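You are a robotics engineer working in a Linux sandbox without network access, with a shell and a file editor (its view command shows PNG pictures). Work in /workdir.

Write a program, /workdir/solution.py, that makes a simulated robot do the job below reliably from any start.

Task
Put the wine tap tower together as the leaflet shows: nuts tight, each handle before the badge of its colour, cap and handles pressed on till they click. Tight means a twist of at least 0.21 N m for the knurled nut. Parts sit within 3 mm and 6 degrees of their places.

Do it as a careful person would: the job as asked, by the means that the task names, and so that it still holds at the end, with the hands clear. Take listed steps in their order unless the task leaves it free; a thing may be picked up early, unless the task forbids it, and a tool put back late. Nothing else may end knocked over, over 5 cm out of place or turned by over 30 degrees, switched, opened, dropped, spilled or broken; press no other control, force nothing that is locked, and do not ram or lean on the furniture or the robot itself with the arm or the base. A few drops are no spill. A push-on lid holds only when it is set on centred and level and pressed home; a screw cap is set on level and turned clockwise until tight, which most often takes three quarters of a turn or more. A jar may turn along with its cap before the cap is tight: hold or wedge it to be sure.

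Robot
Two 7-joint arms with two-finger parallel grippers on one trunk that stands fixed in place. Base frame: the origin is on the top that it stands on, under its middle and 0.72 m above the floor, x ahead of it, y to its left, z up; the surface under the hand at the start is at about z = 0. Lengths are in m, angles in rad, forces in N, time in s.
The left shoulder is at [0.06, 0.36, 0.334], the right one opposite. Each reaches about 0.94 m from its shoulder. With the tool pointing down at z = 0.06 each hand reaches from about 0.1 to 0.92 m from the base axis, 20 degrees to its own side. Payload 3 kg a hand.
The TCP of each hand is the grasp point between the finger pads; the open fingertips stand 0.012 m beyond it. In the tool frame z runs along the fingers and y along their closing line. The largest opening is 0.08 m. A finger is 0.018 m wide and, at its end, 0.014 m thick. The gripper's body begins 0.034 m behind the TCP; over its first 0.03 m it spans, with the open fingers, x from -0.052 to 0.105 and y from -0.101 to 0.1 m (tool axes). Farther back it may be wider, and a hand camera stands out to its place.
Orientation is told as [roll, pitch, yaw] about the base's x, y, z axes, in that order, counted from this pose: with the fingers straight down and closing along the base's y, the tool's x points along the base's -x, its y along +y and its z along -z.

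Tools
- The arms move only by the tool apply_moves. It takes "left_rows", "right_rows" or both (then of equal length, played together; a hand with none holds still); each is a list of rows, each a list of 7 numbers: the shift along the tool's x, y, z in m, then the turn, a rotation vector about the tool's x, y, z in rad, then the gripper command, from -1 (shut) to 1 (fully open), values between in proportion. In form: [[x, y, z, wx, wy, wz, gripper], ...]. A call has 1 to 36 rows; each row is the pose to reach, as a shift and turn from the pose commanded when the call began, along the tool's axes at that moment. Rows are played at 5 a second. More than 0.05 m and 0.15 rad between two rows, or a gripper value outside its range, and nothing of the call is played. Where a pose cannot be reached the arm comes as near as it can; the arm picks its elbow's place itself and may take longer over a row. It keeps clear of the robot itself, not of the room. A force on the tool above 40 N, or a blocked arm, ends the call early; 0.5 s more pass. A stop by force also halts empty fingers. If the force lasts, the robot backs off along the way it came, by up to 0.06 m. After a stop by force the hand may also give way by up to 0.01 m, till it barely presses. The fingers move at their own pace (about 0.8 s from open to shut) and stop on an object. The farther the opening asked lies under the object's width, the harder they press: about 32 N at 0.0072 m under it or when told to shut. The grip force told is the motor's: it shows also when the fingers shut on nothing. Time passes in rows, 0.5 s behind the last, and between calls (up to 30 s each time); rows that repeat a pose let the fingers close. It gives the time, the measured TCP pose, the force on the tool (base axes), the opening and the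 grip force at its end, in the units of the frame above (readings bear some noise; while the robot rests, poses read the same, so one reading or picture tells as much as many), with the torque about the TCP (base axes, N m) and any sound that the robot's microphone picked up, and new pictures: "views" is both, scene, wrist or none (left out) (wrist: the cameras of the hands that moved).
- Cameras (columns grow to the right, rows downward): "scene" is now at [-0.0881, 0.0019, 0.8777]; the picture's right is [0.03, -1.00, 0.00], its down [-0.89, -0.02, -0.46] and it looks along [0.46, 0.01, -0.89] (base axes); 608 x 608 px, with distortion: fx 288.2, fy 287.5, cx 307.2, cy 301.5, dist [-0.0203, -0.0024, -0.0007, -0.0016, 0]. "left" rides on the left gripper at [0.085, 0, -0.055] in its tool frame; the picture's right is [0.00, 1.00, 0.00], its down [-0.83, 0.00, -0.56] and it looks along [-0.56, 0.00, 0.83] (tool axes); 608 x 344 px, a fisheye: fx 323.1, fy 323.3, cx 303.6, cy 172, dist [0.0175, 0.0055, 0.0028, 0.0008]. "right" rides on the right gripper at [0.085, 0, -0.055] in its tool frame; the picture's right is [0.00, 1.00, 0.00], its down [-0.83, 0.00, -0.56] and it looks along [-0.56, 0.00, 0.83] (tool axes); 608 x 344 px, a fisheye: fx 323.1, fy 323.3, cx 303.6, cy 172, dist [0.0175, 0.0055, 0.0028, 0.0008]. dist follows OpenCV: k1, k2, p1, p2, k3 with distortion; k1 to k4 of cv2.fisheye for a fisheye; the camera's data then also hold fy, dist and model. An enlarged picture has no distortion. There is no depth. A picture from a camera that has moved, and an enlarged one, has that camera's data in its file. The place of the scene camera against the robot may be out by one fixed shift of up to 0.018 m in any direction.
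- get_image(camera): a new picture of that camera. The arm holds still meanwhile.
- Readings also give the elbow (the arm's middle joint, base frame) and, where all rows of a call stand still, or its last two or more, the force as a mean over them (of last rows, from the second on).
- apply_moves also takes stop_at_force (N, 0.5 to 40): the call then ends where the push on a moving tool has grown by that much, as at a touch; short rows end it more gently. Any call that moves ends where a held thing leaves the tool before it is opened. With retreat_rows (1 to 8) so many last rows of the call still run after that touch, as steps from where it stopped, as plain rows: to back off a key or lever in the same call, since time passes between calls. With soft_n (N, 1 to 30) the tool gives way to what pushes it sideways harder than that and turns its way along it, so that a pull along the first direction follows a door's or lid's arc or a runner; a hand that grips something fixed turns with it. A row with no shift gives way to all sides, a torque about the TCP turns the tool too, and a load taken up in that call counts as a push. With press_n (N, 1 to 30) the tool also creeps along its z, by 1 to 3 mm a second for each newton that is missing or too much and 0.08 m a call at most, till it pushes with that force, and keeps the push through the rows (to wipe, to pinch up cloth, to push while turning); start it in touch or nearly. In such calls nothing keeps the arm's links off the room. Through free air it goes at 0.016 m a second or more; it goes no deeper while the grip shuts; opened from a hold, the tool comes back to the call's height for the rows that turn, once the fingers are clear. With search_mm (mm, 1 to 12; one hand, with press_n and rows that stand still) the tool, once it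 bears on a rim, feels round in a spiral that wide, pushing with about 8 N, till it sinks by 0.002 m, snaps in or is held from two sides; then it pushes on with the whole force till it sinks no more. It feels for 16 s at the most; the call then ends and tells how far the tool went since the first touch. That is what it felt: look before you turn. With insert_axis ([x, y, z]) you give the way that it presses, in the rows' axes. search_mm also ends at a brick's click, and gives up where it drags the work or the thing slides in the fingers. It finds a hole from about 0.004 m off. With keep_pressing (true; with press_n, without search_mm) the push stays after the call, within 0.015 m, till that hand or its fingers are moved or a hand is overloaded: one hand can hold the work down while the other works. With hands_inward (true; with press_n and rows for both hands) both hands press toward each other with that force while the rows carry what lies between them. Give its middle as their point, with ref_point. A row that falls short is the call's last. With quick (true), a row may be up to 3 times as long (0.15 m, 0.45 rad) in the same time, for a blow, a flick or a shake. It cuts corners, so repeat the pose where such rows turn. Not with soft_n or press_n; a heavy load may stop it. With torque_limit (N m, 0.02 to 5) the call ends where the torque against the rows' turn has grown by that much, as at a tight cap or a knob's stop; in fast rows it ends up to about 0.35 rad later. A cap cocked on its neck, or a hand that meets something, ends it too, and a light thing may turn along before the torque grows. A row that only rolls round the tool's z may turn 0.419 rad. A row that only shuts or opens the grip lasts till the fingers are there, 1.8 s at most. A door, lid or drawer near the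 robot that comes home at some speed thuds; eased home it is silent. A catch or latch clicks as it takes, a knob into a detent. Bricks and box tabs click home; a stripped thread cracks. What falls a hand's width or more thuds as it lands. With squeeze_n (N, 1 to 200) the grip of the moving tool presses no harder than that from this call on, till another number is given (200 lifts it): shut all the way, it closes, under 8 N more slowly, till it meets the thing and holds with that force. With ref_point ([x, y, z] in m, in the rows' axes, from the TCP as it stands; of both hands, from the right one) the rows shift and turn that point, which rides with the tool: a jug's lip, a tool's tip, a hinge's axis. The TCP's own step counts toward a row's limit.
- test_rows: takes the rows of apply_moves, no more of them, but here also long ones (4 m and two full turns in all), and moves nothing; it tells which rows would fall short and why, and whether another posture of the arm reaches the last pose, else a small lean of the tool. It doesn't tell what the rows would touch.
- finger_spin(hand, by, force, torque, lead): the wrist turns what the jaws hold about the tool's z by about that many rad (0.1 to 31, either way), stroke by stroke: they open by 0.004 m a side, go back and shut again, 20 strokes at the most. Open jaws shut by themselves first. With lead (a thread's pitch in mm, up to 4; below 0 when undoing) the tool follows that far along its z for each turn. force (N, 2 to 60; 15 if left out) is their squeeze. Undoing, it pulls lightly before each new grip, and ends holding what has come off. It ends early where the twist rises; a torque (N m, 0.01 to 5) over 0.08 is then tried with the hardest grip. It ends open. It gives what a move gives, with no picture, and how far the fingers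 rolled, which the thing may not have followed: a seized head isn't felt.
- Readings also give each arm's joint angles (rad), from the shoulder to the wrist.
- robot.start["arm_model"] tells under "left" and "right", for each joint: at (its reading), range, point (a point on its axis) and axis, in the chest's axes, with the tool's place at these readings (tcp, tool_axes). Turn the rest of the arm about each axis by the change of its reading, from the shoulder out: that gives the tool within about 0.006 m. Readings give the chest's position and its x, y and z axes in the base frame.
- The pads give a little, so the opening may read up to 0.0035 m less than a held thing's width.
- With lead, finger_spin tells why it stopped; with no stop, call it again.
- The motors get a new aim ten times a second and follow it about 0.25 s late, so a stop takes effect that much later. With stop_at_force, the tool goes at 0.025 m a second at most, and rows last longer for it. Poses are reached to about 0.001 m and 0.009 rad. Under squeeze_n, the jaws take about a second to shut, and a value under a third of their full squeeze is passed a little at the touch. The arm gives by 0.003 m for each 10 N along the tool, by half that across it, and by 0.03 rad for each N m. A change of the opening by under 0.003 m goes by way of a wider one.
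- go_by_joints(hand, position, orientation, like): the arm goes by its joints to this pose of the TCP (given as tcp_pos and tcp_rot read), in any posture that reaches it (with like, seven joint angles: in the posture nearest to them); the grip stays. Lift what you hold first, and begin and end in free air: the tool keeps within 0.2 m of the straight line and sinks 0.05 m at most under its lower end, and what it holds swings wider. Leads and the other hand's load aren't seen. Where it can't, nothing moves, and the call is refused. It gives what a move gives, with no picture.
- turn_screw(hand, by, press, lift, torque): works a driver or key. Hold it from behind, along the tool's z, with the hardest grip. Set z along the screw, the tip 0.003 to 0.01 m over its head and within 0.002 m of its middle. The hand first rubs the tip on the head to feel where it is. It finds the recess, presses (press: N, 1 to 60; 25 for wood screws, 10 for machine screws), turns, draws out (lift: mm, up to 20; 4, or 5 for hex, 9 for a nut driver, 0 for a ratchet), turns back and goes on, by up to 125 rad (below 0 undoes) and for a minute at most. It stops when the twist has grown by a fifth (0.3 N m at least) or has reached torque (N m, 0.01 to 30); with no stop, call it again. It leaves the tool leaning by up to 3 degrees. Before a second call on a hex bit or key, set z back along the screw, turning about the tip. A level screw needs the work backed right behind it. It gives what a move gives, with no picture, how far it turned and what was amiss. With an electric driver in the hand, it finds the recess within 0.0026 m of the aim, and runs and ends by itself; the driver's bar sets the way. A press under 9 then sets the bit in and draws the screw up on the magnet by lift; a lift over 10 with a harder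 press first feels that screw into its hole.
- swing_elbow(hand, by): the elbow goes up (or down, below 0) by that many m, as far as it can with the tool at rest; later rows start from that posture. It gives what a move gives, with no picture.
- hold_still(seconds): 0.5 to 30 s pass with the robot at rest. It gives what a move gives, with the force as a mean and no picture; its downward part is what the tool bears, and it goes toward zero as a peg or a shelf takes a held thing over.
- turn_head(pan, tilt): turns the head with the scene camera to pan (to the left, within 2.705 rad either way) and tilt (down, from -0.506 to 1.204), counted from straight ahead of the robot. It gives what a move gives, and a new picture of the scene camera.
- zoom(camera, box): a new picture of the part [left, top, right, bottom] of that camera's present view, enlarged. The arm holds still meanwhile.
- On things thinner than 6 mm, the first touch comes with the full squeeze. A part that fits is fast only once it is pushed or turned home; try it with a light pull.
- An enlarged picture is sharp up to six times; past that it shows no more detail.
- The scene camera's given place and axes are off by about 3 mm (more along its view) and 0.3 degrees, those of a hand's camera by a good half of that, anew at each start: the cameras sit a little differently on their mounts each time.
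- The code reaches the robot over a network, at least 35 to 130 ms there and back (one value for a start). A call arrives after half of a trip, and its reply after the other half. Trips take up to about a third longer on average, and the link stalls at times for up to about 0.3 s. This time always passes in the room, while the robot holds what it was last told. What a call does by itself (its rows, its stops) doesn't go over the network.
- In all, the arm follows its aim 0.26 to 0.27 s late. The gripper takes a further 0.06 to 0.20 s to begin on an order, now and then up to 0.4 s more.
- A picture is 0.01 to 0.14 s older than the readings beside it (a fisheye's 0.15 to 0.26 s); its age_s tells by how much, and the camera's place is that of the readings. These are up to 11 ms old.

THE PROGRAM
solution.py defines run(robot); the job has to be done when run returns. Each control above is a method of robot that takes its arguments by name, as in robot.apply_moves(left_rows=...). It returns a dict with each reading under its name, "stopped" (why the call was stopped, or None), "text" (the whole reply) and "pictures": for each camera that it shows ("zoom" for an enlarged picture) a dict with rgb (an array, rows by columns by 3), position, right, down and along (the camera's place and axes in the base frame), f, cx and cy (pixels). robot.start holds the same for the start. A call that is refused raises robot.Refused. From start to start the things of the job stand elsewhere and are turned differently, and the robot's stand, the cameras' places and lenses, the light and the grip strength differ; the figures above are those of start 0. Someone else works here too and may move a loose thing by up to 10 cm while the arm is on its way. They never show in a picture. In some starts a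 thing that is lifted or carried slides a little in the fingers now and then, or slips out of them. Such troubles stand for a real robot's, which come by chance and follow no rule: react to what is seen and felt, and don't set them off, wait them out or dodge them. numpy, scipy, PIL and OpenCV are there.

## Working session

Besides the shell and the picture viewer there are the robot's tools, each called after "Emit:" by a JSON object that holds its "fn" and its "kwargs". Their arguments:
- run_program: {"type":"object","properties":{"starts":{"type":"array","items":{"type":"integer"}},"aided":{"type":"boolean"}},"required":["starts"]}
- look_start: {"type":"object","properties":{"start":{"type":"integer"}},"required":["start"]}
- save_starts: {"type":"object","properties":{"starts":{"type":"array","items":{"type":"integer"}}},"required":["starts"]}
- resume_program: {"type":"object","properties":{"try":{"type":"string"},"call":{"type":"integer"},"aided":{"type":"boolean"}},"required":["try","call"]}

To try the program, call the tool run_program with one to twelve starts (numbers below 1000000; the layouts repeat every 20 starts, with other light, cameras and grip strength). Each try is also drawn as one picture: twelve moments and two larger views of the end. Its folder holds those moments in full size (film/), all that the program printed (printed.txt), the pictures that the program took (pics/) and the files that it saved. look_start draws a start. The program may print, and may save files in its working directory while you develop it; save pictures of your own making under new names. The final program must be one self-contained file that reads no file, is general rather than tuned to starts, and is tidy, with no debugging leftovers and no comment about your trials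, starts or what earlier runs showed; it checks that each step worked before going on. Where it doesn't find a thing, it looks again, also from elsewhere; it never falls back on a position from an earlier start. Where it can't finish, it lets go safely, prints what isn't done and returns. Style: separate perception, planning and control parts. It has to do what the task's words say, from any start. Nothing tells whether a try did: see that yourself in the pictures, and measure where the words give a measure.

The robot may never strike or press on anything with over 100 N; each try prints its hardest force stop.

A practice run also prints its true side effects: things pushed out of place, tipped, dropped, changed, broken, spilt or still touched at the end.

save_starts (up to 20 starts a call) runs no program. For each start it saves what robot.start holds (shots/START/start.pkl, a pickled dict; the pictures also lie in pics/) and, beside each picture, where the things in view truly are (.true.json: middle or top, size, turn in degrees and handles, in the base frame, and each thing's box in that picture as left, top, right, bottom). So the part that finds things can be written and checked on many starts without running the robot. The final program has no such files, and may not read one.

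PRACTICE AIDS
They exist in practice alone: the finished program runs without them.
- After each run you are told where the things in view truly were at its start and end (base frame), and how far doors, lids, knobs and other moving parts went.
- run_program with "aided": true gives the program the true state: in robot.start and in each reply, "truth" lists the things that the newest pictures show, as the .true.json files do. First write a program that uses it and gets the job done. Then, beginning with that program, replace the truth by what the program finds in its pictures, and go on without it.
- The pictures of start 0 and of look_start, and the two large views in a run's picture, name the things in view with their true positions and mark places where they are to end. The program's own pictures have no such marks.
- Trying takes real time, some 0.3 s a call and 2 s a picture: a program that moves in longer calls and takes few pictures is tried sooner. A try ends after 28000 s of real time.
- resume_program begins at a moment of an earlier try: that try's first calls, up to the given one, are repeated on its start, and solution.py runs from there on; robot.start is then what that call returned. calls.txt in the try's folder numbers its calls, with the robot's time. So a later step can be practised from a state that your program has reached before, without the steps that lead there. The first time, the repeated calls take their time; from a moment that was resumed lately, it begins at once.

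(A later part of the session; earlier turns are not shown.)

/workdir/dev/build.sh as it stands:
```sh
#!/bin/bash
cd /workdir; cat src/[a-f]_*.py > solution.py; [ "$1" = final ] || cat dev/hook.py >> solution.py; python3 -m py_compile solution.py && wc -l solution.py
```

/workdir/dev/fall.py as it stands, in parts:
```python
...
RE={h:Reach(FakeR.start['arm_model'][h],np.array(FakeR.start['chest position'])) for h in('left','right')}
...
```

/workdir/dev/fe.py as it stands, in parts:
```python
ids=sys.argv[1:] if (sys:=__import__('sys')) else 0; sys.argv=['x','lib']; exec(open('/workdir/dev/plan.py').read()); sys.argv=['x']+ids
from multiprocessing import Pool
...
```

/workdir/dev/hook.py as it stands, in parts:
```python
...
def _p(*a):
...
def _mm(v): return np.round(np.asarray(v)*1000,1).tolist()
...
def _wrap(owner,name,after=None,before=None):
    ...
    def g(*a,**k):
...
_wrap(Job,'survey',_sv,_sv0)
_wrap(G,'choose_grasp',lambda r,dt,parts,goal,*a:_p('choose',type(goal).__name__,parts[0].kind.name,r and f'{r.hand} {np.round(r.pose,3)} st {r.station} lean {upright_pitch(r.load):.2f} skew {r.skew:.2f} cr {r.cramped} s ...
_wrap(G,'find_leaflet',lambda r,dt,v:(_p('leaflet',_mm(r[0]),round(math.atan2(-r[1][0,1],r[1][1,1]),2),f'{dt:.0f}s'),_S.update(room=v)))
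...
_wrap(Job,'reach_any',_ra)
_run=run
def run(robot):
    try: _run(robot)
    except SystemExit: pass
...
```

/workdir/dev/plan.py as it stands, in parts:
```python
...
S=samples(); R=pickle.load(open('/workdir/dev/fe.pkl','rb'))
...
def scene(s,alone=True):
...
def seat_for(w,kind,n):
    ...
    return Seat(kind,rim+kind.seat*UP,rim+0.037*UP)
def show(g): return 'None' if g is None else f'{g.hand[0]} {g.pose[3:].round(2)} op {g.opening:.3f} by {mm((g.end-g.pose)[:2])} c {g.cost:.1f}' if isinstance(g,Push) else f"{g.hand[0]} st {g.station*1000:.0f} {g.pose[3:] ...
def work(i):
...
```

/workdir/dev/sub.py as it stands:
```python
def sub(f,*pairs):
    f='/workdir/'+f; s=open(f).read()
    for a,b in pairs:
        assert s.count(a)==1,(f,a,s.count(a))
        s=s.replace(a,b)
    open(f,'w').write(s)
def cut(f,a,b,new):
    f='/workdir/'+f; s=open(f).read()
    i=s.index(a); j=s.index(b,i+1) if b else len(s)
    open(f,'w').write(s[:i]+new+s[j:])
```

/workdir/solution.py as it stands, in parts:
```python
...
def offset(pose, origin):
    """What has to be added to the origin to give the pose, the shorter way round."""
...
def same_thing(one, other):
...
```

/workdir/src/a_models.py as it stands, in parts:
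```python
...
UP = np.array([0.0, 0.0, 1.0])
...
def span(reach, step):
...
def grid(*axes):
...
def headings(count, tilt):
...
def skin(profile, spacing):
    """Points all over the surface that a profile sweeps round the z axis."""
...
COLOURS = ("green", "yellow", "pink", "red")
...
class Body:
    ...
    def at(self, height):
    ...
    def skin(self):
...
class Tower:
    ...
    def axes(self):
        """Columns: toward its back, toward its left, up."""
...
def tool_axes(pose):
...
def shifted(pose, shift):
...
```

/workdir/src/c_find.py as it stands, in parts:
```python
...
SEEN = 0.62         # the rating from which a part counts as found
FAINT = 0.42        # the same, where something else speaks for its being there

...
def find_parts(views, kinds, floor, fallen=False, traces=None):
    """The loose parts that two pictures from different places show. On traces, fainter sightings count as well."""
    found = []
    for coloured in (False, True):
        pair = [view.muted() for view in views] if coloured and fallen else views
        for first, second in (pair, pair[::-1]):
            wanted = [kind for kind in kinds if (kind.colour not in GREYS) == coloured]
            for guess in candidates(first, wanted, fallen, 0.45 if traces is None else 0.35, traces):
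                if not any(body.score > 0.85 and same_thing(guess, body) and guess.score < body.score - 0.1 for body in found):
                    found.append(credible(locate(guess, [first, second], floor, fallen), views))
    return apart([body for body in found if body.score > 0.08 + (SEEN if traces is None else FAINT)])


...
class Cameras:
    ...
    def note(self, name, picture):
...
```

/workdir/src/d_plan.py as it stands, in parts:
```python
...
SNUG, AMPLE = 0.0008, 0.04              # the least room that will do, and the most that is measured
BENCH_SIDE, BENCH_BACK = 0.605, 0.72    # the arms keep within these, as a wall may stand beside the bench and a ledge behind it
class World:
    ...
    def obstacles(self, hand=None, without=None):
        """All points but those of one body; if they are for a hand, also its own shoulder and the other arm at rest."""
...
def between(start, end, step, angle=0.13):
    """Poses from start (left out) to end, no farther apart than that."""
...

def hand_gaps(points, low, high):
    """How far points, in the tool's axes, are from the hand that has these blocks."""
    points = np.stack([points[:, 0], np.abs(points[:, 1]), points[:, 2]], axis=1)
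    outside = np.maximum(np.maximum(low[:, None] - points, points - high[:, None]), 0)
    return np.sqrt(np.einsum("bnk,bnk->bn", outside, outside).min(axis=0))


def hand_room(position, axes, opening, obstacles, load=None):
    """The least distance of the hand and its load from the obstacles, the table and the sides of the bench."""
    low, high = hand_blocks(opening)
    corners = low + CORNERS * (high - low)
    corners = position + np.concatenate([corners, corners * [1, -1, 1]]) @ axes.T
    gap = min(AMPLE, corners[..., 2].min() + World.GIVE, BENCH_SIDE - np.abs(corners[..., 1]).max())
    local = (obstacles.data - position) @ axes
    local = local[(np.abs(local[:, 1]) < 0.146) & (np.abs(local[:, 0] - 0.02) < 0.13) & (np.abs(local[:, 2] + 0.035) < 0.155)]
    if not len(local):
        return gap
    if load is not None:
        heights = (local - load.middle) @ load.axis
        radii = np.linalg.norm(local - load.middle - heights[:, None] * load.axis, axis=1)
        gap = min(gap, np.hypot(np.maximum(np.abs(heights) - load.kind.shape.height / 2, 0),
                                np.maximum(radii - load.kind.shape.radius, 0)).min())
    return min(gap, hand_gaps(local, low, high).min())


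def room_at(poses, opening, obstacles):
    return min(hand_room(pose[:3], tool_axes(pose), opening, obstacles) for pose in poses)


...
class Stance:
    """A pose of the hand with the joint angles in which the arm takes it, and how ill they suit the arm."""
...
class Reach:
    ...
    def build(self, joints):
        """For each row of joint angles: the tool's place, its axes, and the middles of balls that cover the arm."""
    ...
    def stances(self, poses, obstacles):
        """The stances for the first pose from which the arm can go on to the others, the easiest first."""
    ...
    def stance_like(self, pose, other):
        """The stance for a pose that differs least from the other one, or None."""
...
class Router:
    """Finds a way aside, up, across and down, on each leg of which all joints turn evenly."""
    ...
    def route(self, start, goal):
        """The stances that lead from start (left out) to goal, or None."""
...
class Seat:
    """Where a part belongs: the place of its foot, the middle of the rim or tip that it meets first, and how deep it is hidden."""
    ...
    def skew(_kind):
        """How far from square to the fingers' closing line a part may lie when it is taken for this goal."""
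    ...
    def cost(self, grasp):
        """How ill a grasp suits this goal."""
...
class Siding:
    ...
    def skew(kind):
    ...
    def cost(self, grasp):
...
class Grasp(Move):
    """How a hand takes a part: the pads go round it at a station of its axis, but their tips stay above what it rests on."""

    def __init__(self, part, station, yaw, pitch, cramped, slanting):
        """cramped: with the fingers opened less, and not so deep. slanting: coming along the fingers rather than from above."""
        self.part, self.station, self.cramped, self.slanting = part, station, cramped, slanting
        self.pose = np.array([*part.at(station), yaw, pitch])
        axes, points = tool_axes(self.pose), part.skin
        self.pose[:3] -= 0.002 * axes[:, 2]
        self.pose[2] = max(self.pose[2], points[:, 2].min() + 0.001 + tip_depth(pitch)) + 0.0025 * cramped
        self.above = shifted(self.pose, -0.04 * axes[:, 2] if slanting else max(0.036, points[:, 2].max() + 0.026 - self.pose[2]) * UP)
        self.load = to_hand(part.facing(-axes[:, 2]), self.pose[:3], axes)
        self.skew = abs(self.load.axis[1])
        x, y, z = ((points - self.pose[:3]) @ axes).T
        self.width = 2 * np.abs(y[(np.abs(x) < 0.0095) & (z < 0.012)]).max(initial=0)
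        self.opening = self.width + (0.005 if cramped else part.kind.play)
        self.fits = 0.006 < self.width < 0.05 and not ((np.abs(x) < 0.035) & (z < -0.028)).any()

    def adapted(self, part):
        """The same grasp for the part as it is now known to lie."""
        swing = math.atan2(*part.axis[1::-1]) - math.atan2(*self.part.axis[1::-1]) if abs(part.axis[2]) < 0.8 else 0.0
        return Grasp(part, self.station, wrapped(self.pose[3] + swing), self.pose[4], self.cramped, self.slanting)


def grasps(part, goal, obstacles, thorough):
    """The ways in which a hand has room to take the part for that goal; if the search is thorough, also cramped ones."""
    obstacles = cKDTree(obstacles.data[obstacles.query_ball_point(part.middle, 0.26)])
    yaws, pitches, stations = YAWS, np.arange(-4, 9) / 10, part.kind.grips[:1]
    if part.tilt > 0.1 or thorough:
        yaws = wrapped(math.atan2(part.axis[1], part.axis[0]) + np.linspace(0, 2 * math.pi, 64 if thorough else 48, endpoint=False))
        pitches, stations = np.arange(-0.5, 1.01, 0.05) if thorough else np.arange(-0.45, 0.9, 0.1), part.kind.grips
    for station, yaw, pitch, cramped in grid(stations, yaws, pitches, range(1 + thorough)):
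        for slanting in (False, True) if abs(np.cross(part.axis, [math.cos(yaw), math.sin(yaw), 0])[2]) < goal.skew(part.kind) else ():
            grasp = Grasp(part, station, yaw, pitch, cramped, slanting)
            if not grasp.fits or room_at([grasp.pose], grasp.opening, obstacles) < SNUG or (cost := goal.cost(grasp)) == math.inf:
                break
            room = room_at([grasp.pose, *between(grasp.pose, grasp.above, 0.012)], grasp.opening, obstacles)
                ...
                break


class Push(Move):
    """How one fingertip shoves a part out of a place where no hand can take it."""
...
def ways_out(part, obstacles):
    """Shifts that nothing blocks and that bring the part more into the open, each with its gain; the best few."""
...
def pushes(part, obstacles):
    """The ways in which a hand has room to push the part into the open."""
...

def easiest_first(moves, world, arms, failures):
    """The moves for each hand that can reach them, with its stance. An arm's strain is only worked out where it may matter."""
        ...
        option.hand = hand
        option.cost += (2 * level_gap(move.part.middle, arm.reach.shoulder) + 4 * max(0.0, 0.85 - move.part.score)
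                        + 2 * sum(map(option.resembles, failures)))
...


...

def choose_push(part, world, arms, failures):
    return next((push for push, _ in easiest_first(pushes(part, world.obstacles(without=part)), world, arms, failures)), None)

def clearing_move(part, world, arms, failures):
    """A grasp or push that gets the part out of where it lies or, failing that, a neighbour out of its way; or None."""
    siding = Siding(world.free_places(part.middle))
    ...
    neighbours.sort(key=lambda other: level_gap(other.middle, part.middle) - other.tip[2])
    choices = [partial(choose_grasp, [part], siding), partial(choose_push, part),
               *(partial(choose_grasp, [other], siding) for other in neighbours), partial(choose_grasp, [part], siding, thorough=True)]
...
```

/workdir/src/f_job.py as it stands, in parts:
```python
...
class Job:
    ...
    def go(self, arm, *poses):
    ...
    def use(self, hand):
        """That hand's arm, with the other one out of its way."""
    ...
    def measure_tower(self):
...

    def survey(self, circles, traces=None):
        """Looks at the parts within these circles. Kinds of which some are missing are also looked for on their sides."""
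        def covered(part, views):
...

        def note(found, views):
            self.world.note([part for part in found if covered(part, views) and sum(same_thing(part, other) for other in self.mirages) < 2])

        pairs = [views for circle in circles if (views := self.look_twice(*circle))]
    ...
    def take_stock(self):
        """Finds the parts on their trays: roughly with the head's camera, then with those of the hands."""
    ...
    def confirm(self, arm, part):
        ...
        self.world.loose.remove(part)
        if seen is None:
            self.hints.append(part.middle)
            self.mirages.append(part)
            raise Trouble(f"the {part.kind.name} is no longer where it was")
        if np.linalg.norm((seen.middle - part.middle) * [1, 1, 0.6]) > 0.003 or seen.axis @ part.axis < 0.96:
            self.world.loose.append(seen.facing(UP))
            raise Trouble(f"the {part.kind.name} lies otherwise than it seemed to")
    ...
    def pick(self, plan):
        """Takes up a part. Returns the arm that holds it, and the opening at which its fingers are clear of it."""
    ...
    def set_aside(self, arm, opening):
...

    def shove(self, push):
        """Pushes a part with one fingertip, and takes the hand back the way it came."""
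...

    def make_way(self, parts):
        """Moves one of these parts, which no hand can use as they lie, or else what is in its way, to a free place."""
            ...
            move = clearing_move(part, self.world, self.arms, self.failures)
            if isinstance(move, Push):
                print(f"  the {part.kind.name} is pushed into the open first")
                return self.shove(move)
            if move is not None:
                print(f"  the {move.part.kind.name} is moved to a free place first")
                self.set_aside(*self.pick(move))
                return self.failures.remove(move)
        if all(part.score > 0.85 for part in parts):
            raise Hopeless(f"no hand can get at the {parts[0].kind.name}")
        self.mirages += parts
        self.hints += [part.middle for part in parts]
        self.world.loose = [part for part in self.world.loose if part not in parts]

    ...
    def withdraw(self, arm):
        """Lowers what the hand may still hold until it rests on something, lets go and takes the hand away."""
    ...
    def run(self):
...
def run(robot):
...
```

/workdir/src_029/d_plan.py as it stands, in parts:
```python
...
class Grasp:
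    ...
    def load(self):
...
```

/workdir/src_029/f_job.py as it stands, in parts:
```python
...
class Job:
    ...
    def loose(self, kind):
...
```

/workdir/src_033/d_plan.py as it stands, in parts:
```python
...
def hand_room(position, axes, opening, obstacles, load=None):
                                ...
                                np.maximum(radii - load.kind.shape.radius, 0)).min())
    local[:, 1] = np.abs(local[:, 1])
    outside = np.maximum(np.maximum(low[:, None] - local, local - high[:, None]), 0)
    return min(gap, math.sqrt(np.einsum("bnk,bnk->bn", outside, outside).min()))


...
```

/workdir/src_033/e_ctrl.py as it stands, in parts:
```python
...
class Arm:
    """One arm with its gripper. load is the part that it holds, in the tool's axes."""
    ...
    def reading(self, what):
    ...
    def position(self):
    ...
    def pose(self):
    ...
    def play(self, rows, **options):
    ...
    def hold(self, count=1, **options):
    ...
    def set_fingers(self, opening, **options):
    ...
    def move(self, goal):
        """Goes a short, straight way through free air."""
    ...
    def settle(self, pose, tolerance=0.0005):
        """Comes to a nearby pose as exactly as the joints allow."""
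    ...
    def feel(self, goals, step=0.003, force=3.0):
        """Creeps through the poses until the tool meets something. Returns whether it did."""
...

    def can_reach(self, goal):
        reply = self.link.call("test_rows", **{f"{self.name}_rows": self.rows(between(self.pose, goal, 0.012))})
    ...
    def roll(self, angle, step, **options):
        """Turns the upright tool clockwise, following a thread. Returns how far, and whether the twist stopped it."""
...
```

```bash
cd /workdir; export OMP_NUM_THREADS=1 OPENBLAS_NUM_THREADS=1; cat > /tmp/p4.py <<'E'
import sys; ids=sys.argv[1:]; sys.argv=['x','lib']
exec(open('/workdir/dev/plan.py').read())
ids=ids or '3.7 6.9 7.9 11.9 7.4 10.8 0.2 1.2 2.8 5.5 10.2'.split()
def one(i):
    s=S[i]; w,p=scene(s); k=p.kind; seat_for(w,k,COLOURS.index(k.colour) if k.colour in COLOURS else 3)
    ob=w.obstacles(without=p); oh={h:w.obstacles(h) for h in RE}
    W=ways_out(p,ob); near=cKDTree(ob.data[ob.query_ball_point(p.middle,0.34)]); pts=p.skin[::math.ceil(len(p.skin)/70)]
    n=[0]*5; ex=[]
    for gain,shift in W:
        for yaw,pitch,side in grid(span(3.0,0.2),np.arange(-0.7,1.15,0.2),(-0.047,-0.02,0.0,0.02,0.047)):
            push=Push(p,pts,shift,yaw,pitch,side)
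            if not(push.fits and room_at([push.pose],push.opening,near)>SNUG): continue
            n[0]+=1
            if room_at([push.above],push.opening,near)<SNUG: continue
            n[1]+=1
            if room_at(between(push.pose,push.end,0.015),push.opening,near)<SNUG: continue
            n[2]+=1
            for h in RE:
                st=RE[h].stances(push.way,oh[h])
                if st:
                    n[3]+=1
                    if n[3]<12 and Router(RE[h],push.opening,oh[h]).route(RE[h].rest,st[0]): n[4]+=1
                    ex.append((h[0],round(yaw,1),round(pitch,1),side))
    return s['id'],[(round(g,3),mm(sh[:2])) for g,sh in W],n,ex[:3]
with Pool(2) as P:
    for r in P.imap(one,[i for i,s in enumerate(S) if s['id'] in ids]): print(str(r).replace('np.float64',''),flush=True)
E
time python3 /tmp/p4.py
```

```text
('0.2', [((0.038), [-105.0, 0.0]), ((0.035), [-101.6, 42.1]), ((0.034), [-101.6, -42.1]), ((0.027), [-7.7, 18.5])], [7, 0, 0, 0, 0], [])
('1.2', [((0.021), [-120.0, 0.0])], [17, 13, 1, 0, 0], [])
('2.8', [((0.037), [-50.8, -21.0]), ((0.028), [-50.0, 0.0]), ((0.025), [-49.5, 49.5]), ((0.025), [-50.8, 21.0])], [31, 11, 6, 0, 0], [])
('3.7', [((0.101), [120.0, 0.0]), ((0.091), [110.9, -45.9]), ((0.08), [110.9, 45.9]), ((0.065), [84.9, -84.9])], [0, 0, 0, 0, 0], [])
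('5.5', [((0.033), [-55.4, -23.0]), ((0.025), [-55.0, 0.0]), ((0.022), [-55.4, 23.0]), ((0.02), [-56.6, -56.6])], [65, 29, 12, 1, 0], [('r', (1.6), (0.9), (-0.047))])
('6.9', [((0.025), [-64.7, -26.8]), ((0.023), [-67.2, 67.2]), ((0.021), [-65.0, 0.0]), ((0.017), [-64.7, 26.8])], [9, 0, 0, 0, 0], [])
('7.4', [((0.026), [-95.0, 0.0]), ((0.02), [-97.0, 40.2]), ((0.02), [-97.0, -40.2]), ((0.015), [-77.8, -77.8])], [7, 0, 0, 0, 0], [])
('7.9', [((0.053), [120.0, 0.0]), ((0.044), [110.9, -45.9]), ((0.025), [84.9, -84.9])], [5, 0, 0, 0, 0], [])
('10.2', [((0.035), [-120.0, 0.0]), ((0.014), [-13.9, 5.7]), ((0.014), [0.0, 5.0]), ((0.013), [-1.9, 4.6])], [3, 3, 0, 0, 0], [])
('10.8', [((0.04), [0.0, 55.0]), ((0.024), [17.2, -41.6])], [11, 8, 0, 0, 0], [])
('11.9', [((0.077), [-36.4, -87.8]), ((0.075), [-0.0, -105.0]), ((0.074), [-77.8, -77.8]), ((0.066), [45.9, -110.9])], [44, 5, 0, 0, 0], [])
real	1m52.038s
user	2m47.878s
sys	0m38.395s
```

```bash
cd /workdir; export OMP_NUM_THREADS=1 OPENBLAS_NUM_THREADS=1; python3 - <<'E'
exec(open('dev/sub.py').read())
sub('src/d_plan.py',
('''    return min(gap, hand_gaps(local, low, high).min())
''','''    local[:, 1] = np.abs(local[:, 1])
    outside = np.maximum(np.maximum(low[:, None] - local, local - high[:, None]), 0)
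    return min(gap, math.sqrt(np.einsum("bnk,bnk->bn", outside, outside).min()))
'''),
('''def room_at(poses, opening, obstacles):
    return min(hand_room(pose[:3], tool_axes(pose), opening, obstacles) for pose in poses)
''','''def room_at(poses, opening, obstacles, load=None):
    return min(hand_room(pose[:3], tool_axes(pose), opening, obstacles, load) for pose in poses)
'''),
('''    def __init__(self, part, station, yaw, pitch, cramped, slanting):
        """cramped: with the fingers opened less, and not so deep. slanting: coming along the fingers rather than from above."""
        self.part, self.station, self.cramped, self.slanting = part, station, cramped, slanting
''','''    APPROACHES = ("above", "slanting", "before", "behind")

    def __init__(self, part, station, yaw, pitch, cramped, approach):
        """cramped: with the fingers opened less, and not so deep. approach: from where the hand comes."""
        self.part, self.station, self.cramped, self.approach = part, station, cramped, approach
'''),
('''        self.above = shifted(self.pose, -0.04 * axes[:, 2] if slanting else max(0.036, points[:, 2].max() + 0.026 - self.pose[2]) * UP)
''','''        level = 0.04 * np.cross(UP, axes[:, 1])
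        self.above = shifted(self.pose, {"above": max(0.036, points[:, 2].max() + 0.026 - self.pose[2]) * UP, "slanting": -0.04 * axes[:, 2],
                                         "before": 0.005 * UP + level, "behind": 0.005 * UP - level}[approach])
'''),
("self.cramped, self.slanting)\n","self.cramped, self.approach)\n"))
cut('src/d_plan.py','def hand_gaps(','def hand_room(','')
cut('src/d_plan.py','    for station, yaw, pitch, cramped in grid(','def easiest_first(','''    itself = cKDTree(part.skin)
    for station, yaw, pitch, cramped in grid(stations, yaws, pitches, range(1 + thorough)):
        if abs(np.cross(part.axis, [math.cos(yaw), math.sin(yaw), 0])[2]) > goal.skew(part.kind):
            continue
        for approach in Grasp.APPROACHES[:1 if part.sunk else 4 if thorough else 2]:
            grasp = Grasp(part, station, yaw, pitch, cramped, approach)
            if not grasp.fits or room_at([grasp.pose], grasp.opening, obstacles) < SNUG or (cost := goal.cost(grasp)) == math.inf:
                break
            way = [grasp.pose, *between(grasp.pose, grasp.above, 0.012)]
            room = room_at(way, grasp.opening, obstacles)
            if room > SNUG and (approach == "above" or room_at(way[2:], grasp.opening, obstacles, grasp.load) > 0
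                                and room_at(way, grasp.opening, itself) > 0):
                grasp.cost = (cost + 0.3 * abs(pitch) + 0.15 * abs(yaw) + 0.7 * cramped + 250 * max(0.0, 0.004 - room)
                              + 40 * max(0.0, 0.010 - room))
                yield grasp
                if not thorough:
                    break


class Drag(Move):
    """How a fingertip is set on a part, to draw it out of a place where no hand can take it."""

    def __init__(self, part, top, shift, yaw, pitch, side):
        """side: how far the fingertip is from the tool's point, along the closing line."""
        self.part, self.opening = part, max(0.0, 2 * abs(side) - 0.014)
        self.pose = np.array([*(top - tool_axes([0, 0, 0, yaw, pitch]) @ [-0.009 * np.sign(pitch), side, 0.012]), yaw, pitch])
        self.above, self.end = shifted(self.pose, 0.005 * UP), shifted(self.pose, shift)

    @property
    def way(self):
        return [self.above, self.pose, self.end]


def ways_out(part, obstacles):
    """Shifts that bring the part more into the open, each with its gain; the best few. Nothing blocks them, and it doesn't roll."""
    points, outline = obstacles.data, part.skin[::3] * [1, 1, 0]
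    level, tall = (cKDTree(points[(points[:, 2] > part.lowest + low) & (points[:, 2] < part.lowest + high)] * [1, 1, 0])
                   for low, high in ((0.001, 0.035), (0.035, 0.25)))

    def openness(shift):
        place = part.middle * [1, 1, 0] + shift
        return (min(np.mean(tall.query(place, k=400)[0]), 0.16) + min(level.query(outline + shift)[0].min(), 0.02)
                - 2 * max(0.0, abs(place[1]) + 0.12 - BENCH_SIDE) - 0.1 * np.linalg.norm(shift))

    found, least = [], min(0.002, level.query(outline)[0].min() - 0.001)
    for heading in headings(24, math.pi / 2):
        if abs(np.cross(part.axis, heading)[2]) < 0.6:
            shifts = list(takewhile(lambda shift: level.query(outline + shift)[0].min() > least, np.arange(1, 21)[:, None] * 0.005 * heading))
            found += [max(((openness(shift) - openness(0 * UP), shift) for shift in shifts[:count]), key=lambda way: way[0])
                      for count in {min(len(shifts), 8), len(shifts)} if count]
    return sorted((way for way in found if way[0] > 0.006), key=lambda way: -way[0])[:12]


def drags(part, obstacles):
    """The ways in which a hand has room to draw the part into the open. Tall or leaning parts would only be tipped over."""
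    near, points = cKDTree(obstacles.data[obstacles.query_ball_point(part.middle, 0.34)]), part.skin
    ways = ways_out(part, obstacles) if np.ptp(points[:, 2]) < 0.036 else []
    for station in part.kind.grips if ways else ():
        top = np.array([*part.at(station)[:2], points[np.linalg.norm((points - part.at(station))[:, :2], axis=1) < 0.009, 2].max()])
        for yaw, pitch, side in grid(span(3.1, 0.155), np.arange(-0.7, 1.15, 0.1), (-0.047, -0.025, 0.0, 0.025, 0.047)):
            start = Drag(part, top, 0 * UP, yaw, pitch, side)
            room = room_at([start.pose], start.opening, near)
            for gain, shift in ways if room > 0.002 and room_at([start.above], start.opening, near) > SNUG else ():
                drag = Drag(part, top, shift, yaw, pitch, side)
                least = min(room, room_at(between(drag.pose, drag.end, 0.015), drag.opening, near))
                drag.cost = 0.3 * abs(pitch) + 0.15 * abs(yaw) + 5 * abs(side) - 25 * gain + 200 * max(0.0, 0.006 - least)
                if least > 0.002:
                    yield drag
                    break


''')
s=open('src/d_plan.py').read()
s=s.replace('''def choose_push(part, world, arms, failures):
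    return next((push for push, _ in easiest_first(pushes(part''','''def choose_drag(part, world, arms, failures):
    return next((drag for drag, _ in easiest_first(drags(part''').replace('partial(choose_push, part)','partial(choose_drag, part)').replace('A grasp or push','A grasp or drag')
s=s.replace('''    choices = [partial(choose_grasp, [part], siding), partial(choose_drag, part),
               *(partial(choose_grasp, [other], siding) for other in neighbours), partial(choose_grasp, [part], siding, thorough=True)]
''','''    alone = copy(world)
    alone.loose = [other for other in world.loose if other not in neighbours]
    choices = [partial(choose_grasp, [part], siding), partial(choose_grasp, [part], siding, thorough=True), partial(choose_drag, part),
               *(partial(choose_grasp, [other], siding) for other in neighbours)]
''').replace('''    alone = copy(world)
    alone.loose = [other for other in world.loose if other not in neighbours]
''','')
open('src/d_plan.py','w').write(s)
s=open('dev/plan.py').read().replace('Push','Drag').replace("'push'","'drag'").replace("{'slant' if g.slanting else ''}","{g.approach}")
open('dev/plan.py','w').write(s)
s=open('dev/hook.py').read().replace("sl {r.slanting}","{r.approach}")
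open('dev/hook.py','w').write(s)
E
time python3 dev/plan.py 0.9 3.7 6.9 7.9 11.9 6.7 5.4 7.4 10.8 4.1 9.1 12.4 3.4 4.4 12.1 3.3 5.6 9.3 10.3 0.2 1.2 2.8 3.2 5.5 6.2 10.2 | cut -c1-170
```

```text
Still running in the background as job /tmp/bash_jobs.1000/5d523a8d4497 (pid 8223).
```

```bash
cd /workdir; python3 - <<'E'
exec(open('dev/sub.py').read())
cut('src/f_job.py','    def shove(','    def make_way(','''    def draw_out(self, drag):
        """Sets a fingertip on a part and draws it along what it rests on."""
        arm = self.use(drag.hand)
        self.failures.append(drag)
        arm.set_fingers(drag.opening)
        self.go(arm, *drag.way)
        arm.settle(drag.above)
        self.world.loose.remove(drag.part)
        self.hints += [drag.part.middle, drag.part.middle + drag.end[:3] - drag.pose[:3]]
        if arm.feel([shifted(drag.pose, -0.005 * UP)], step=0.002):
            arm.wipe(drag.end, 4)
        arm.feel([np.array([*arm.position[:2], *drag.above[2:]])], force=10)

''')
sub('src/f_job.py',
('''            if isinstance(move, Push):
                print(f"  the {part.kind.name} is pushed into the open first")
                return self.shove(move)
            if move is not None:
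                print(f"  the {move.part.kind.name} is moved to a free place first")
                self.set_aside(*self.pick(move))
                return self.failures.remove(move)
''','''            if move is not None:
                print(f"  the {move.part.kind.name} is moved to a free place first")
                if isinstance(move, Drag):
                    self.draw_out(move)
                else:
                    self.set_aside(*self.pick(move))
                    self.failures.pop()
                return
'''),
('''        def note(found, views):
            self.world.note([part for part in found if covered(part, views) and sum(same_thing(part, other) for other in self.mirages) < 2])
''','''        def note(found, views):
            self.world.note([part for part in found if covered(part, views) and self.doubts(part) < (4 if part.score > SURE else 2)])
'''),
('''    def survey(self,''','''    def doubts(self, part):
        """How often a part was not to be seen at that place when the hand came."""
        return sum(same_thing(part, other) for other in self.mirages)

    def survey(self,'''),
('''        if seen is None:
            self.hints.append(part.middle)
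            self.mirages.append(part)
            raise''','''        if seen is None:
            self.mirages.append(part)
            if part.score > SURE and self.doubts(part) > 1:
                return part
            self.hints.append(part.middle)
            raise'''),
("all(part.score > 0.85 for part in parts)","all(part.score > SURE for part in parts)"))
sub('src/c_find.py',("FAINT = 0.42 ","SURE = 0.85         # the rating from which there is no doubt about it\nFAINT = 0.42 "),("body.score > 0.85 and same_thing","body.score > SURE and same_thing"))
sub('src/c_find.py',("# the same, where something else speaks for its being there","# the rating that will do where something else speaks for its being there"))
sub('src/d_plan.py',("0.85 - move.part.score","SURE - move.part.score"),
('''    return next((drag for drag, _ in easiest_first(drags(part, world.obstacles(without=part)), world, arms, failures)), None)
''','''    for drag, stance in easiest_first(drags(part, world.obstacles(without=part)), world, arms, failures):
        reach = arms[drag.hand].reach
        lifted = reach.stance_like(drag.end + drag.above - drag.pose, stance)
        if lifted and Router(reach, drag.opening, world.obstacles(drag.hand, without=part)).route(lifted, reach.rest):
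            return drag
    return None
'''))
sub('src/e_ctrl.py',
('''    def can_reach(''','''    def wipe(self, goal, force):
        """Goes level toward the goal, bearing down with that force."""
        rows = self.rows(between(self.pose, np.array([*goal[:2], *self.pose[2:]]), 0.004))
        self.play(rows, press_n=force, insert_axis=(-UP @ self.axes).tolist(), stop_at_force=force + 10)

    def can_reach('''))
s=open('dev/hook.py').read()
s=s.replace("_run=run\n","""_wrap(G,'choose_drag',lambda r,dt,part,*a:_p('drag',part.kind.name,r and f'{r.hand} {np.round(r.pose,3)} op {r.opening:.3f} by {_mm((r.end-r.pose)[:2])} cost {r.cost:.2f}',f'{dt:.1f}s'))
_wrap(Arm,'wipe',lambda r,dt,arm,g,f:_p('  wiped',_mm(offset(arm.pose,g)[:3]),arm.reading('contact_force')))
_run=run
""")
s=s.replace("_run=run\ndef run(robot):","#FORCE\n_run=run\ndef run(robot):")
open('dev/hook.py','w').write(s)
open('dev/force.py','w').write('''
# forced drops (practice only)
LIMIT=2600
_F=dict(rng=None,armed=False,stock=[])
def _drop_now(arm,rows=None):
    w=(arm.width+0.008)/0.04-1; rows=rows or [[0.0]*7]
    for r in rows[len(rows)>1:]: r[6]=w
    load,arm.load=arm.load,None; _p('FORCED',load.kind.name,np.round(arm.position,2))
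    try: arm.play(rows)
    except Trouble: arm.play([[0.0]*6+[w]])
    arm.load=load; _F['armed']=False; arm.hold(); arm.hold(3)
_travel=Arm.travel
def _travel2(arm,route):
    if arm.load is None or not _F['armed']: return _travel(arm,route)
    rng=_F['rng']; way=[arm.stance]+route
    if rng.random()<0.15: _drop_now(arm)
    w=np.array([1+1.5*np.abs(a.joints-b.joints).max() for a,b in zip(way,way[1:])]); k=rng.choice(len(w),p=w/w.sum())
    u=rng.uniform(0.05,0.95); s=u*u*(3-2*u); L=np.linalg.norm(way[k+1].pose[:3]-way[k].pose[:3]); speed=min(0.24,6*u*(1-u)*L/(w[k]-0.5))
    def at(s):
        q=way[k].joints+(way[k+1].joints-way[k].joints)*s; p,ax,_=(e[0] for e in arm.reach.build(q[None]))
        return Stance(np.array([*p,math.atan2(-ax[0,1],ax[1,1]),math.atan2(ax[2,0],-ax[2,2])]),q)
    ds=speed*0.2/max(L,0.01); s0=max(0.0,s-2*ds)
    _travel(arm,route[:k]+[at(s0)])
    _drop_now(arm,arm.rows([at(min(1,s0+ds*n)).pose for n in range(1,5)]))
Arm.travel=_travel2
_holds=Seat.holds
Seat.holds=lambda seat,part:_holds(seat,part) or not any(o.kind is part.kind and np.linalg.norm(o.middle-part.middle)<0.004 for o in _F['stock'])
Job.tighten=lambda job,nut:None
def _steps(job):
    if job.tower is None: return {}
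def _run_forced(job):
    _F['rng']=rng=np.random.default_rng(int(abs(job.link.robot.start['left_tcp_pos'][0])*1e4)+SALT)
    job.measure_tower(); job.take_stock(); _F['stock']=list(job.world.loose)
    a,b,c=rng.permutation(4)[:3]
    for name,n,need,p in (('cap',None,None,0.6),('lever',a,None,0.7),('washer',a,a,1),('nut',a,a,1),('lever',b,None,0.7),('handle',b,b,1),('lever',c,None,0.3),('washer',c,c,1),(rng.choice(['nut','handle']),c,c,1)):
        if need is not None and need not in job.levers: continue
        _F['armed']=forced=rng.random()<p; t0=job.link.readings['clock']
        try:
            getattr(job,'fit_'+name)(*[int(n)] if n is not None else []); _p('RESULT ok',name,n,'forced' if forced else '',round(job.link.readings['clock']-t0))
        except Exception as e:
            _p('RESULT FAIL',name,n,'forced' if forced else '',repr(e))
            if not isinstance(e,(Trouble,Hopeless)): print(''.join(l for l in _tb.format_exc().splitlines(True) if '~~' not in l and '^^' not in l and 'in g' not in l and '_time.process' not in l)[-900:])
            for arm in job.arms.values(): job.withdraw(arm)
            _F['stock']=list(job.world.loose)
Job.run=_run_forced
Job.ATTEMPTS=9
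''')
open('dev/build.sh','w').write('''#!/bin/bash
cd /workdir; cat src/[a-f]_*.py > solution.py
if [ "$1" = force ]; then sed -e '/^#FORCE/r dev/force.py' dev/hook.py >> solution.py; echo "SALT=${2:-0}" >> solution.py; elif [ "$1" != final ]; then cat dev/hook.py >> solution.py; fi
python3 -m py_compile solution.py && wc -l solution.py
''')
E
bash dev/build.sh force 1; cat /tmp/bash_jobs.1000/5d523a8d4497/stdout
```

```text
2383 solution.py
```

```bash
cat /tmp/bash_jobs.1000/5d523a8d4497/stdout /tmp/bash_jobs.1000/5d523a8d4497/stderr | cut -c1-160
```

```text
0.9 handle NONE [ 0.356 -0.028  0.053] 0 0 None 45
3.7 handle NONE [ 0.432 -0.018  0.011] 86 171 None 54
6.7 handle drag [ 0.389 -0.131  0.011] 87 44 r [-0.16  0.8 ] op 0.080 by [96.6, 25.9] c 1.0 45
6.9 handle drag [ 0.313 -0.019  0.024] 86 -93 l [-1.4  1. ] op 0.080 by [-10.0, -17.3] c 1.4 63
7.9 handle drag [ 0.407 -0.062  0.011] 86 -107 r [-0.62  0.9 ] op 0.080 by [11.6, -43.5] c 1.8 41
11.9 handle drag [ 0.336 -0.147  0.011] 87 11 r [-0.78  0.8 ] op 0.000 by [-70.7, -70.7] c -0.8 60
5.4 lever NONE [0.463 0.623 0.007] 90 154 None 10
7.4 lever NONE [0.338 0.125 0.02 ] 90 -90 None 60
10.8 lever NONE [0.381 0.211 0.007] 90 -97 None 44
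12.1 lever aside unrest 0.20 [0.266 0.375 0.015] 90 -175 l st 48 [0.38 0.55] lean 2.12 skew 0.29 w 12 slanting cramped c 2.9 19
3.4 lever drag [0.42  0.406 0.007] 95 79 l [ 0.  -0.2] op 0.000 by [-19.4, 72.4] c 0.3 35
4.4 lever drag [0.381 0.388 0.007] 90 98 l [ 0. -0.] op 0.000 by [15.5, 58.0] c 0.5 61
9.1 lever drag [0.368 0.237 0.017] 68 -66 r [-1.4 -0.5] op 0.080 by [10.4, 38.6] c 2.2 78
4.1 lever neighbour unrest 0.00 [0.297 0.385 0.015] 90 12 l st 4 [-0.4  0.7] lean 0.70 skew 0.00 w 20 above c 0.9 18
12.4 lever neighbour unrest 0.00 [0.42  0.272 0.026] 39 20 l st 4 [0.2 0.3] lean 0.30 skew 0.00 w 20 above c 1.1 30
10.3 nut aside unrest 0.90 [ 0.303 -0.277  0.023] 90 -144 l st 21 [-3.11  0.4 ] lean -1.17 skew 0.56 w 49 slanting c 5.0 48
3.3 nut drag [ 0.304 -0.225  0.023] 90 59 l [3.1 0.8] op 0.080 by [-34.6, -20.0] c 1.3 98
9.3 nut drag [ 0.294 -0.349  0.024] 90 -126 r [ 1.24 -0.4 ] op 0.080 by [-50.0, -86.6] c -1.2 152
5.6 nut neighbour unrest 0.00 [ 0.298 -0.35   0.019] 0 0 r st 65 [-0.8  0.5] lean 0.50 skew 0.00 w 25 above c 0.8 138
0.2 washer NONE [0.348 0.119 0.017] 0 0 None 38
2.8 washer NONE [0.295 0.071 0.022] 90 62 None 35
3.2 washer NONE [0.382 0.044 0.009] 7 115 None 36
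6.2 washer NONE [0.35  0.057 0.017] 0 0 None 34
1.2 washer drag [0.359 0.251 0.004] 0 0 r [2.79 0.5 ] op 0.080 by [33.8, 9.1] c 2.3 38
5.5 washer drag [0.301 0.158 0.022] 90 -88 l [1.08 0.9 ] op 0.080 by [-27.5, 47.6] c 1.4 30
10.2 washer drag [0.331 0.243 0.004] 0 0 l [0.16 0.4 ] op 0.080 by [-17.3, 10.0] c 1.3 21
Counter({('washer', 'NONE'): 4, ('handle', 'drag'): 4, ('washer', 'drag'): 3, ('lever', 'drag'): 3, ('lever', 'NONE'): 3, ('handle', 'NONE'): 2, ('nut', 'drag')

real	11m30.408s
user	20m26.250s
sys	1m49.178s
```

Emit:
{"fn": "run_program", "kwargs": {"starts": [0,1,2,3,4,5], "aided": true}}

```text
start 0: the program ran to its end; ended at 806 s after 466 calls; force stops 0; side effects: none; picture: runs/034_start0/film.png
truly, at the start (base frame, m): brass lever middle [0.344, 0.448, 0.038], turned -90.0 degrees; nylon washer middle [0.281, 0.437, 0.012], turned -94.0 degrees; brass lever middle [0.344, 0.396, 0.038], turned -90.0 degrees; nylon washer middle [0.284, 0.399, 0.012], turned -91.0 degrees; brass lever middle [0.344, 0.344, 0.038], turned -90.0 degrees; nylon washer middle [0.302, 0.331, 0.012], turned -107.0 degrees; brass lever middle [0.344, 0.292, 0.038], turned -90.0 degrees; nylon washer middle [0.264, 0.292, 0.02], turned -90.0 degrees; knurled nut middle [0.266, -0.184, 0.019], turned -88.0 degrees; green handle middle [0.324, -0.296, 0.048], turned -90.0 degrees; knurled nut middle [0.272, -0.242, 0.019], turned -94.0 degrees; yellow handle middle [0.324, -0.192, 0.048], turned -90.0 degrees; knurled nut middle [0.26, -0.293, 0.019], turned -84.0 degrees; pink handle middle [0.324, -0.348, 0.048], turned -90.0 degrees; knurled nut middle [0.272, -0.347, 0.019], turned -85.0 degrees; red handle middle [0.324, -0.244,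 0.048], turned -90.0 degrees
truly, at the end (base frame, m): brass lever middle [0.344, 0.449, 0.038], turned -88.0 degrees; nylon washer middle [0.281, 0.437, 0.012], turned -94.0 degrees; brass lever middle [0.334, -0.082, 0.212], turned -101.0 degrees; nylon washer middle [0.284, 0.399, 0.012], turned -91.0 degrees; brass lever middle [0.454, -0.003, 0.008], turned -101.0 degrees; nylon washer middle [0.334, 0.182, 0.208], turned -107.0 degrees; brass lever middle [0.334, 0.182, 0.212], turned -69.0 degrees; nylon washer middle [0.264, 0.292, 0.02], turned -90.0 degrees; knurled nut middle [0.334, 0.182, 0.212], turned -57.0 degrees; green handle middle [0.324, -0.296, 0.048], turned -90.0 degrees; knurled nut middle [0.272, -0.242, 0.019], turned -94.0 degrees; yellow handle middle [0.324, -0.192, 0.048], turned -90.0 degrees; knurled nut middle [0.26, -0.293, 0.019], turned -84.0 degrees; pink handle middle [0.324, -0.348, 0.048], turned -90.0 degrees; knurled nut middle [0.272, -0.347, 0.019], turned -85.0 degrees; red handle middle [0.334, -0.082, 0.261], turned -87.0 degrees

start 1: the program ran to its end; ended at 1515 s after 707 calls; force stops 1, the hardest at 40 N; side effects: none; picture: runs/034_start1/film.png
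truly, at the start (base frame, m): brass lever middle [0.344, 0.448, 0.038], turned -90.0 degrees; nylon washer middle [0.284, 0.447, 0.012], turned -85.0 degrees; brass lever middle [0.344, 0.396, 0.038], turned -90.0 degrees; nylon washer middle [0.301, 0.337, 0.012], turned -108.0 degrees; brass lever middle [0.344, 0.344, 0.038], turned -90.0 degrees; nylon washer middle [0.306, 0.297, 0.012], turned -76.0 degrees; brass lever middle [0.344, 0.292, 0.038], turned -90.0 degrees; nylon washer middle [0.264, 0.292, 0.02], turned -90.0 degrees; knurled nut middle [0.233, -0.186, 0.019], turned -89.0 degrees; green handle middle [0.324, -0.296, 0.048], turned -90.0 degrees; knurled nut middle [0.262, -0.241, 0.019], turned -92.0 degrees; yellow handle middle [0.324, -0.192, 0.048], turned -90.0 degrees; knurled nut middle [0.249, -0.296, 0.019], turned -85.0 degrees; pink handle middle [0.324, -0.348, 0.048], turned -90.0 degrees; knurled nut middle [0.259, -0.352, 0.019], turned -64.0 degrees; red handle middle [0.324, -0.244, 0.048], turned -90.0 degrees
truly, at the end (base frame, m): brass lever middle [0.334, 0.182, 0.212], turned -89.0 degrees; nylon washer middle [0.308, 0.348, 0.017], turned 82.0 degrees; brass lever middle [0.397, 0.391, 0.007], turned -161.0 degrees; nylon washer middle [0.301, 0.334, 0.012], turned -109.0 degrees; brass lever middle [0.334, 0.005, 0.212], turned -102.0 degrees; nylon washer middle [0.306, 0.297, 0.012], turned -76.0 degrees; brass lever middle [0.344, 0.292, 0.038], turned -90.0 degrees; nylon washer middle [0.166, 0.348, 0.004], turned -99.0 degrees; knurled nut middle [0.334, 0.006, 0.212], turned 165.0 degrees; green handle middle [0.348, -0.27, 0.019], turned 178.0 degrees; knurled nut middle [0.262, -0.241, 0.019], turned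 -92.0 degrees; yellow handle middle [0.324, -0.192, 0.048], turned -90.0 degrees; knurled nut middle [0.249, -0.296, 0.019], turned -85.0 degrees; pink handle middle [0.324, -0.348, 0.048], turned -90.0 degrees; knurled nut middle [0.259, -0.352, 0.019], turned -64.0 degrees; red handle middle [0.323, -0.244, 0.048], turned -87.0 degrees

start 2: the program ran to its end; ended at 978 s after 511 calls; force stops 1, the hardest at 40 N; side effects: none; picture: runs/034_start2/film.png
truly, at the start (base frame, m): brass lever middle [0.344, 0.448, 0.038], turned -90.0 degrees; nylon washer middle [0.3, 0.39, 0.012], turned -89.0 degrees; brass lever middle [0.344, 0.396, 0.038], turned -90.0 degrees; nylon washer middle [0.264, 0.396, 0.02], turned -90.0 degrees; brass lever middle [0.344, 0.344, 0.038], turned -90.0 degrees; nylon washer middle [0.304, 0.333, 0.012], turned -52.0 degrees; brass lever middle [0.344, 0.292, 0.038], turned -90.0 degrees; nylon washer middle [0.264, 0.292, 0.02], turned -90.0 degrees; knurled nut middle [0.244, -0.192, 0.019], turned -90.0 degrees; green handle middle [0.324, -0.296, 0.048], turned -90.0 degrees; knurled nut middle [0.24, -0.246, 0.019], turned -92.0 degrees; yellow handle middle [0.324, -0.192, 0.048], turned -90.0 degrees; knurled nut middle [0.244, -0.299, 0.019], turned -85.0 degrees; pink handle middle [0.324, -0.348, 0.048], turned -90.0 degrees; knurled nut middle [0.24, -0.356, 0.019], turned -87.0 degrees; red handle middle [0.324, -0.244, 0.048], turned -90.0 degrees
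truly, at the end (base frame, m): brass lever middle [0.333, 0.112, 0.019], turned 157.0 degrees; nylon washer middle [0.3, 0.39, 0.012], turned -89.0 degrees; brass lever middle [0.333, 0.094, 0.212], turned -132.0 degrees; nylon washer middle [0.334, 0.182, 0.208], turned 115.0 degrees; brass lever middle [0.335, 0.182, 0.212], turned -82.0 degrees; nylon washer middle [0.304, 0.333, 0.012], turned -52.0 degrees; brass lever middle [0.228, -0.024, 0.02], turned 22.0 degrees; nylon washer middle [0.264, 0.292, 0.02], turned -90.0 degrees; knurled nut middle [0.334, 0.182, 0.212], turned -96.0 degrees; green handle middle [0.324, -0.296, 0.048], turned -90.0 degrees; knurled nut middle [0.24, -0.246, 0.019], turned -92.0 degrees; yellow handle middle [0.348, -0.112, 0.053], turned -110.0 degrees; knurled nut middle [0.244, -0.299, 0.019], turned -85.0 degrees; pink handle middle [0.324, -0.348, 0.048], turned -90.0 degrees; knurled nut middle [0.24, -0.356, 0.019], turned -87.0 degrees; red handle middle [0.324, -0.244, 0.048], turned -90.0 degrees

start 3: the program ran to its end; ended at 1320 s after 662 calls; force stops 0; side effects: none; picture: runs/034_start3/film.png
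truly, at the start (base frame, m): brass lever middle [0.344, 0.448, 0.038], turned -90.0 degrees; nylon washer middle [0.302, 0.39, 0.012], turned -100.0 degrees; brass lever middle [0.344, 0.396, 0.038], turned -90.0 degrees; nylon washer middle [0.264, 0.396, 0.02], turned -90.0 degrees; brass lever middle [0.344, 0.344, 0.038], turned -90.0 degrees; nylon washer middle [0.302, 0.334, 0.012], turned -96.0 degrees; brass lever middle [0.344, 0.292, 0.038], turned -90.0 degrees; nylon washer middle [0.264, 0.292, 0.02], turned -90.0 degrees; knurled nut middle [0.263, -0.187, 0.019], turned -95.0 degrees; green handle middle [0.324, -0.296, 0.048], turned -90.0 degrees; knurled nut middle [0.256, -0.243, 0.019], turned -90.0 degrees; yellow handle middle [0.324, -0.192, 0.048], turned -90.0 degrees; knurled nut middle [0.244, -0.296, 0.019], turned -90.0 degrees; pink handle middle [0.324, -0.348, 0.048], turned -90.0 degrees; knurled nut middle [0.26, -0.35, 0.019], turned -79.0 degrees; red handle middle [0.324, -0.244, 0.048], turned -90.0 degrees
truly, at the end (base frame, m): brass lever middle [0.334, 0.006, 0.212], turned -90.0 degrees; nylon washer middle [0.334, -0.082, 0.208], turned -99.0 degrees; brass lever middle [0.603, 0.116, 0.007], turned -48.0 degrees; nylon washer middle [0.334, 0.182, 0.208], turned -21.0 degrees; brass lever middle [0.334, 0.182, 0.212], turned -83.0 degrees; nylon washer middle [0.302, 0.334, 0.012], turned -96.0 degrees; brass lever middle [0.334, -0.082, 0.212], turned -92.0 degrees; nylon washer middle [0.264, 0.292, 0.02], turned -90.0 degrees; knurled nut middle [0.334, 0.182, 0.212], turned -42.0 degrees; green handle middle [0.324, -0.296, 0.048], turned -90.0 degrees; knurled nut middle [0.343, -0.221, 0.019], turned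 -78.0 degrees; yellow handle middle [0.324, -0.192, 0.048], turned -90.0 degrees; knurled nut middle [0.334, -0.082, 0.212], turned -147.0 degrees; pink handle middle [0.358, -0.321, 0.019], turned -63.0 degrees; knurled nut middle [0.255, -0.097, 0.023], turned 101.0 degrees; red handle middle [0.324, -0.244, 0.048], turned -90.0 degrees

start 4: the program ran to its end; ended at 872 s after 451 calls; force stops 0; side effects: none; picture: runs/034_start4/film.png
truly, at the start (base frame, m): brass lever middle [0.344, 0.448, 0.038], turned -90.0 degrees; nylon washer middle [0.301, 0.404, 0.012], turned -80.0 degrees; brass lever middle [0.344, 0.396, 0.038], turned -90.0 degrees; nylon washer middle [0.264, 0.396, 0.02], turned -90.0 degrees; brass lever middle [0.344, 0.344, 0.038], turned -90.0 degrees; nylon washer middle [0.297, 0.355, 0.012], turned -83.0 degrees; brass lever middle [0.344, 0.292, 0.038], turned -90.0 degrees; nylon washer middle [0.298, 0.306, 0.012], turned -85.0 degrees; knurled nut middle [0.265, -0.19, 0.019], turned -83.0 degrees; green handle middle [0.324, -0.296, 0.048], turned -90.0 degrees; knurled nut middle [0.246, -0.244, 0.019], turned -87.0 degrees; yellow handle middle [0.324, -0.192, 0.048], turned -90.0 degrees; knurled nut middle [0.244, -0.296, 0.019], turned -90.0 degrees; pink handle middle [0.324, -0.348, 0.048], turned -90.0 degrees; knurled nut middle [0.235, -0.358, 0.019], turned -89.0 degrees; red handle middle [0.324, -0.244, 0.048], turned -90.0 degrees
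truly, at the end (base frame, m): brass lever middle [0.334, 0.094, 0.212], turned -88.0 degrees; nylon washer middle [0.334, 0.094, 0.208], turned -79.0 degrees; brass lever middle [0.308, 0.183, 0.02], turned 106.0 degrees; nylon washer middle [0.409, 0.269, 0.004], turned -107.0 degrees; brass lever middle [0.334, 0.006, 0.212], turned -101.0 degrees; nylon washer middle [0.297, 0.355, 0.012], turned -83.0 degrees; brass lever middle [0.344, 0.292, 0.038], turned -90.0 degrees; nylon washer middle [0.298, 0.306, 0.012], turned -85.0 degrees; knurled nut middle [0.304, -0.237, 0.024], turned -133.0 degrees; green handle middle [0.324, -0.296, 0.048], turned -90.0 degrees; knurled nut middle [0.246, -0.243, 0.019], turned -87.0 degrees; yellow handle middle [0.311, -0.051, 0.053], turned -107.0 degrees; knurled nut middle [0.243, -0.299, 0.019], turned -89.0 degrees; pink handle middle [0.324, -0.348, 0.048], turned -90.0 degrees; knurled nut middle [0.235, -0.358, 0.019], turned -89.0 degrees; red handle middle [0.324, -0.244, 0.048], turned -91.0 degrees

start 5: the program ran to its end; ended at 1728 s after 918 calls; force stops 0; side effects: none; picture: runs/034_start5/film.png
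truly, at the start (base frame, m): brass lever middle [0.344, 0.448, 0.038], turned -90.0 degrees; nylon washer middle [0.307, 0.436, 0.012], turned -120.0 degrees; brass lever middle [0.344, 0.396, 0.038], turned -90.0 degrees; nylon washer middle [0.307, 0.337, 0.012], turned -97.0 degrees; brass lever middle [0.344, 0.344, 0.038], turned -90.0 degrees; nylon washer middle [0.266, 0.329, 0.016], turned -87.0 degrees; brass lever middle [0.344, 0.292, 0.038], turned -90.0 degrees; nylon washer middle [0.264, 0.292, 0.02], turned -90.0 degrees; knurled nut middle [0.257, -0.196, 0.019], turned -89.0 degrees; green handle middle [0.324, -0.296, 0.048], turned -90.0 degrees; knurled nut middle [0.244, -0.244, 0.019], turned -90.0 degrees; yellow handle middle [0.324, -0.192, 0.048], turned -90.0 degrees; knurled nut middle [0.249, -0.297, 0.019], turned -94.0 degrees; pink handle middle [0.324, -0.348, 0.048], turned -90.0 degrees; knurled nut middle [0.257, -0.358, 0.019], turned -84.0 degrees; red handle middle [0.324, -0.244, 0.048], turned -90.0 degrees
truly, at the end (base frame, m): brass lever middle [0.334, -0.083, 0.212], turned 6.0 degrees; nylon washer middle [0.334, -0.082, 0.208], turned -132.0 degrees; brass lever middle [0.207, 0.162, 0.018], turned 67.0 degrees; nylon washer middle [0.307, 0.337, 0.012], turned -97.0 degrees; brass lever middle [0.334, 0.182, 0.212], turned -88.0 degrees; nylon washer middle [0.266, 0.329, 0.016], turned -87.0 degrees; brass lever middle [0.344, 0.292, 0.038], turned -90.0 degrees; nylon washer middle [0.334, 0.182, 0.208], turned -158.0 degrees; knurled nut middle [0.334, 0.182, 0.212], turned -43.0 degrees; green handle middle [0.322, -0.305, 0.049], turned -84.0 degrees; knurled nut middle [0.244, -0.244, 0.019], turned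 -90.0 degrees; yellow handle middle [0.35, -0.236, 0.019], turned 155.0 degrees; knurled nut middle [0.249, -0.297, 0.019], turned -94.0 degrees; pink handle middle [0.324, -0.348, 0.048], turned -90.0 degrees; knurled nut middle [0.257, -0.358, 0.019], turned -84.0 degrees; red handle middle [0.334, -0.083, 0.261], turned -42.0 degrees
```

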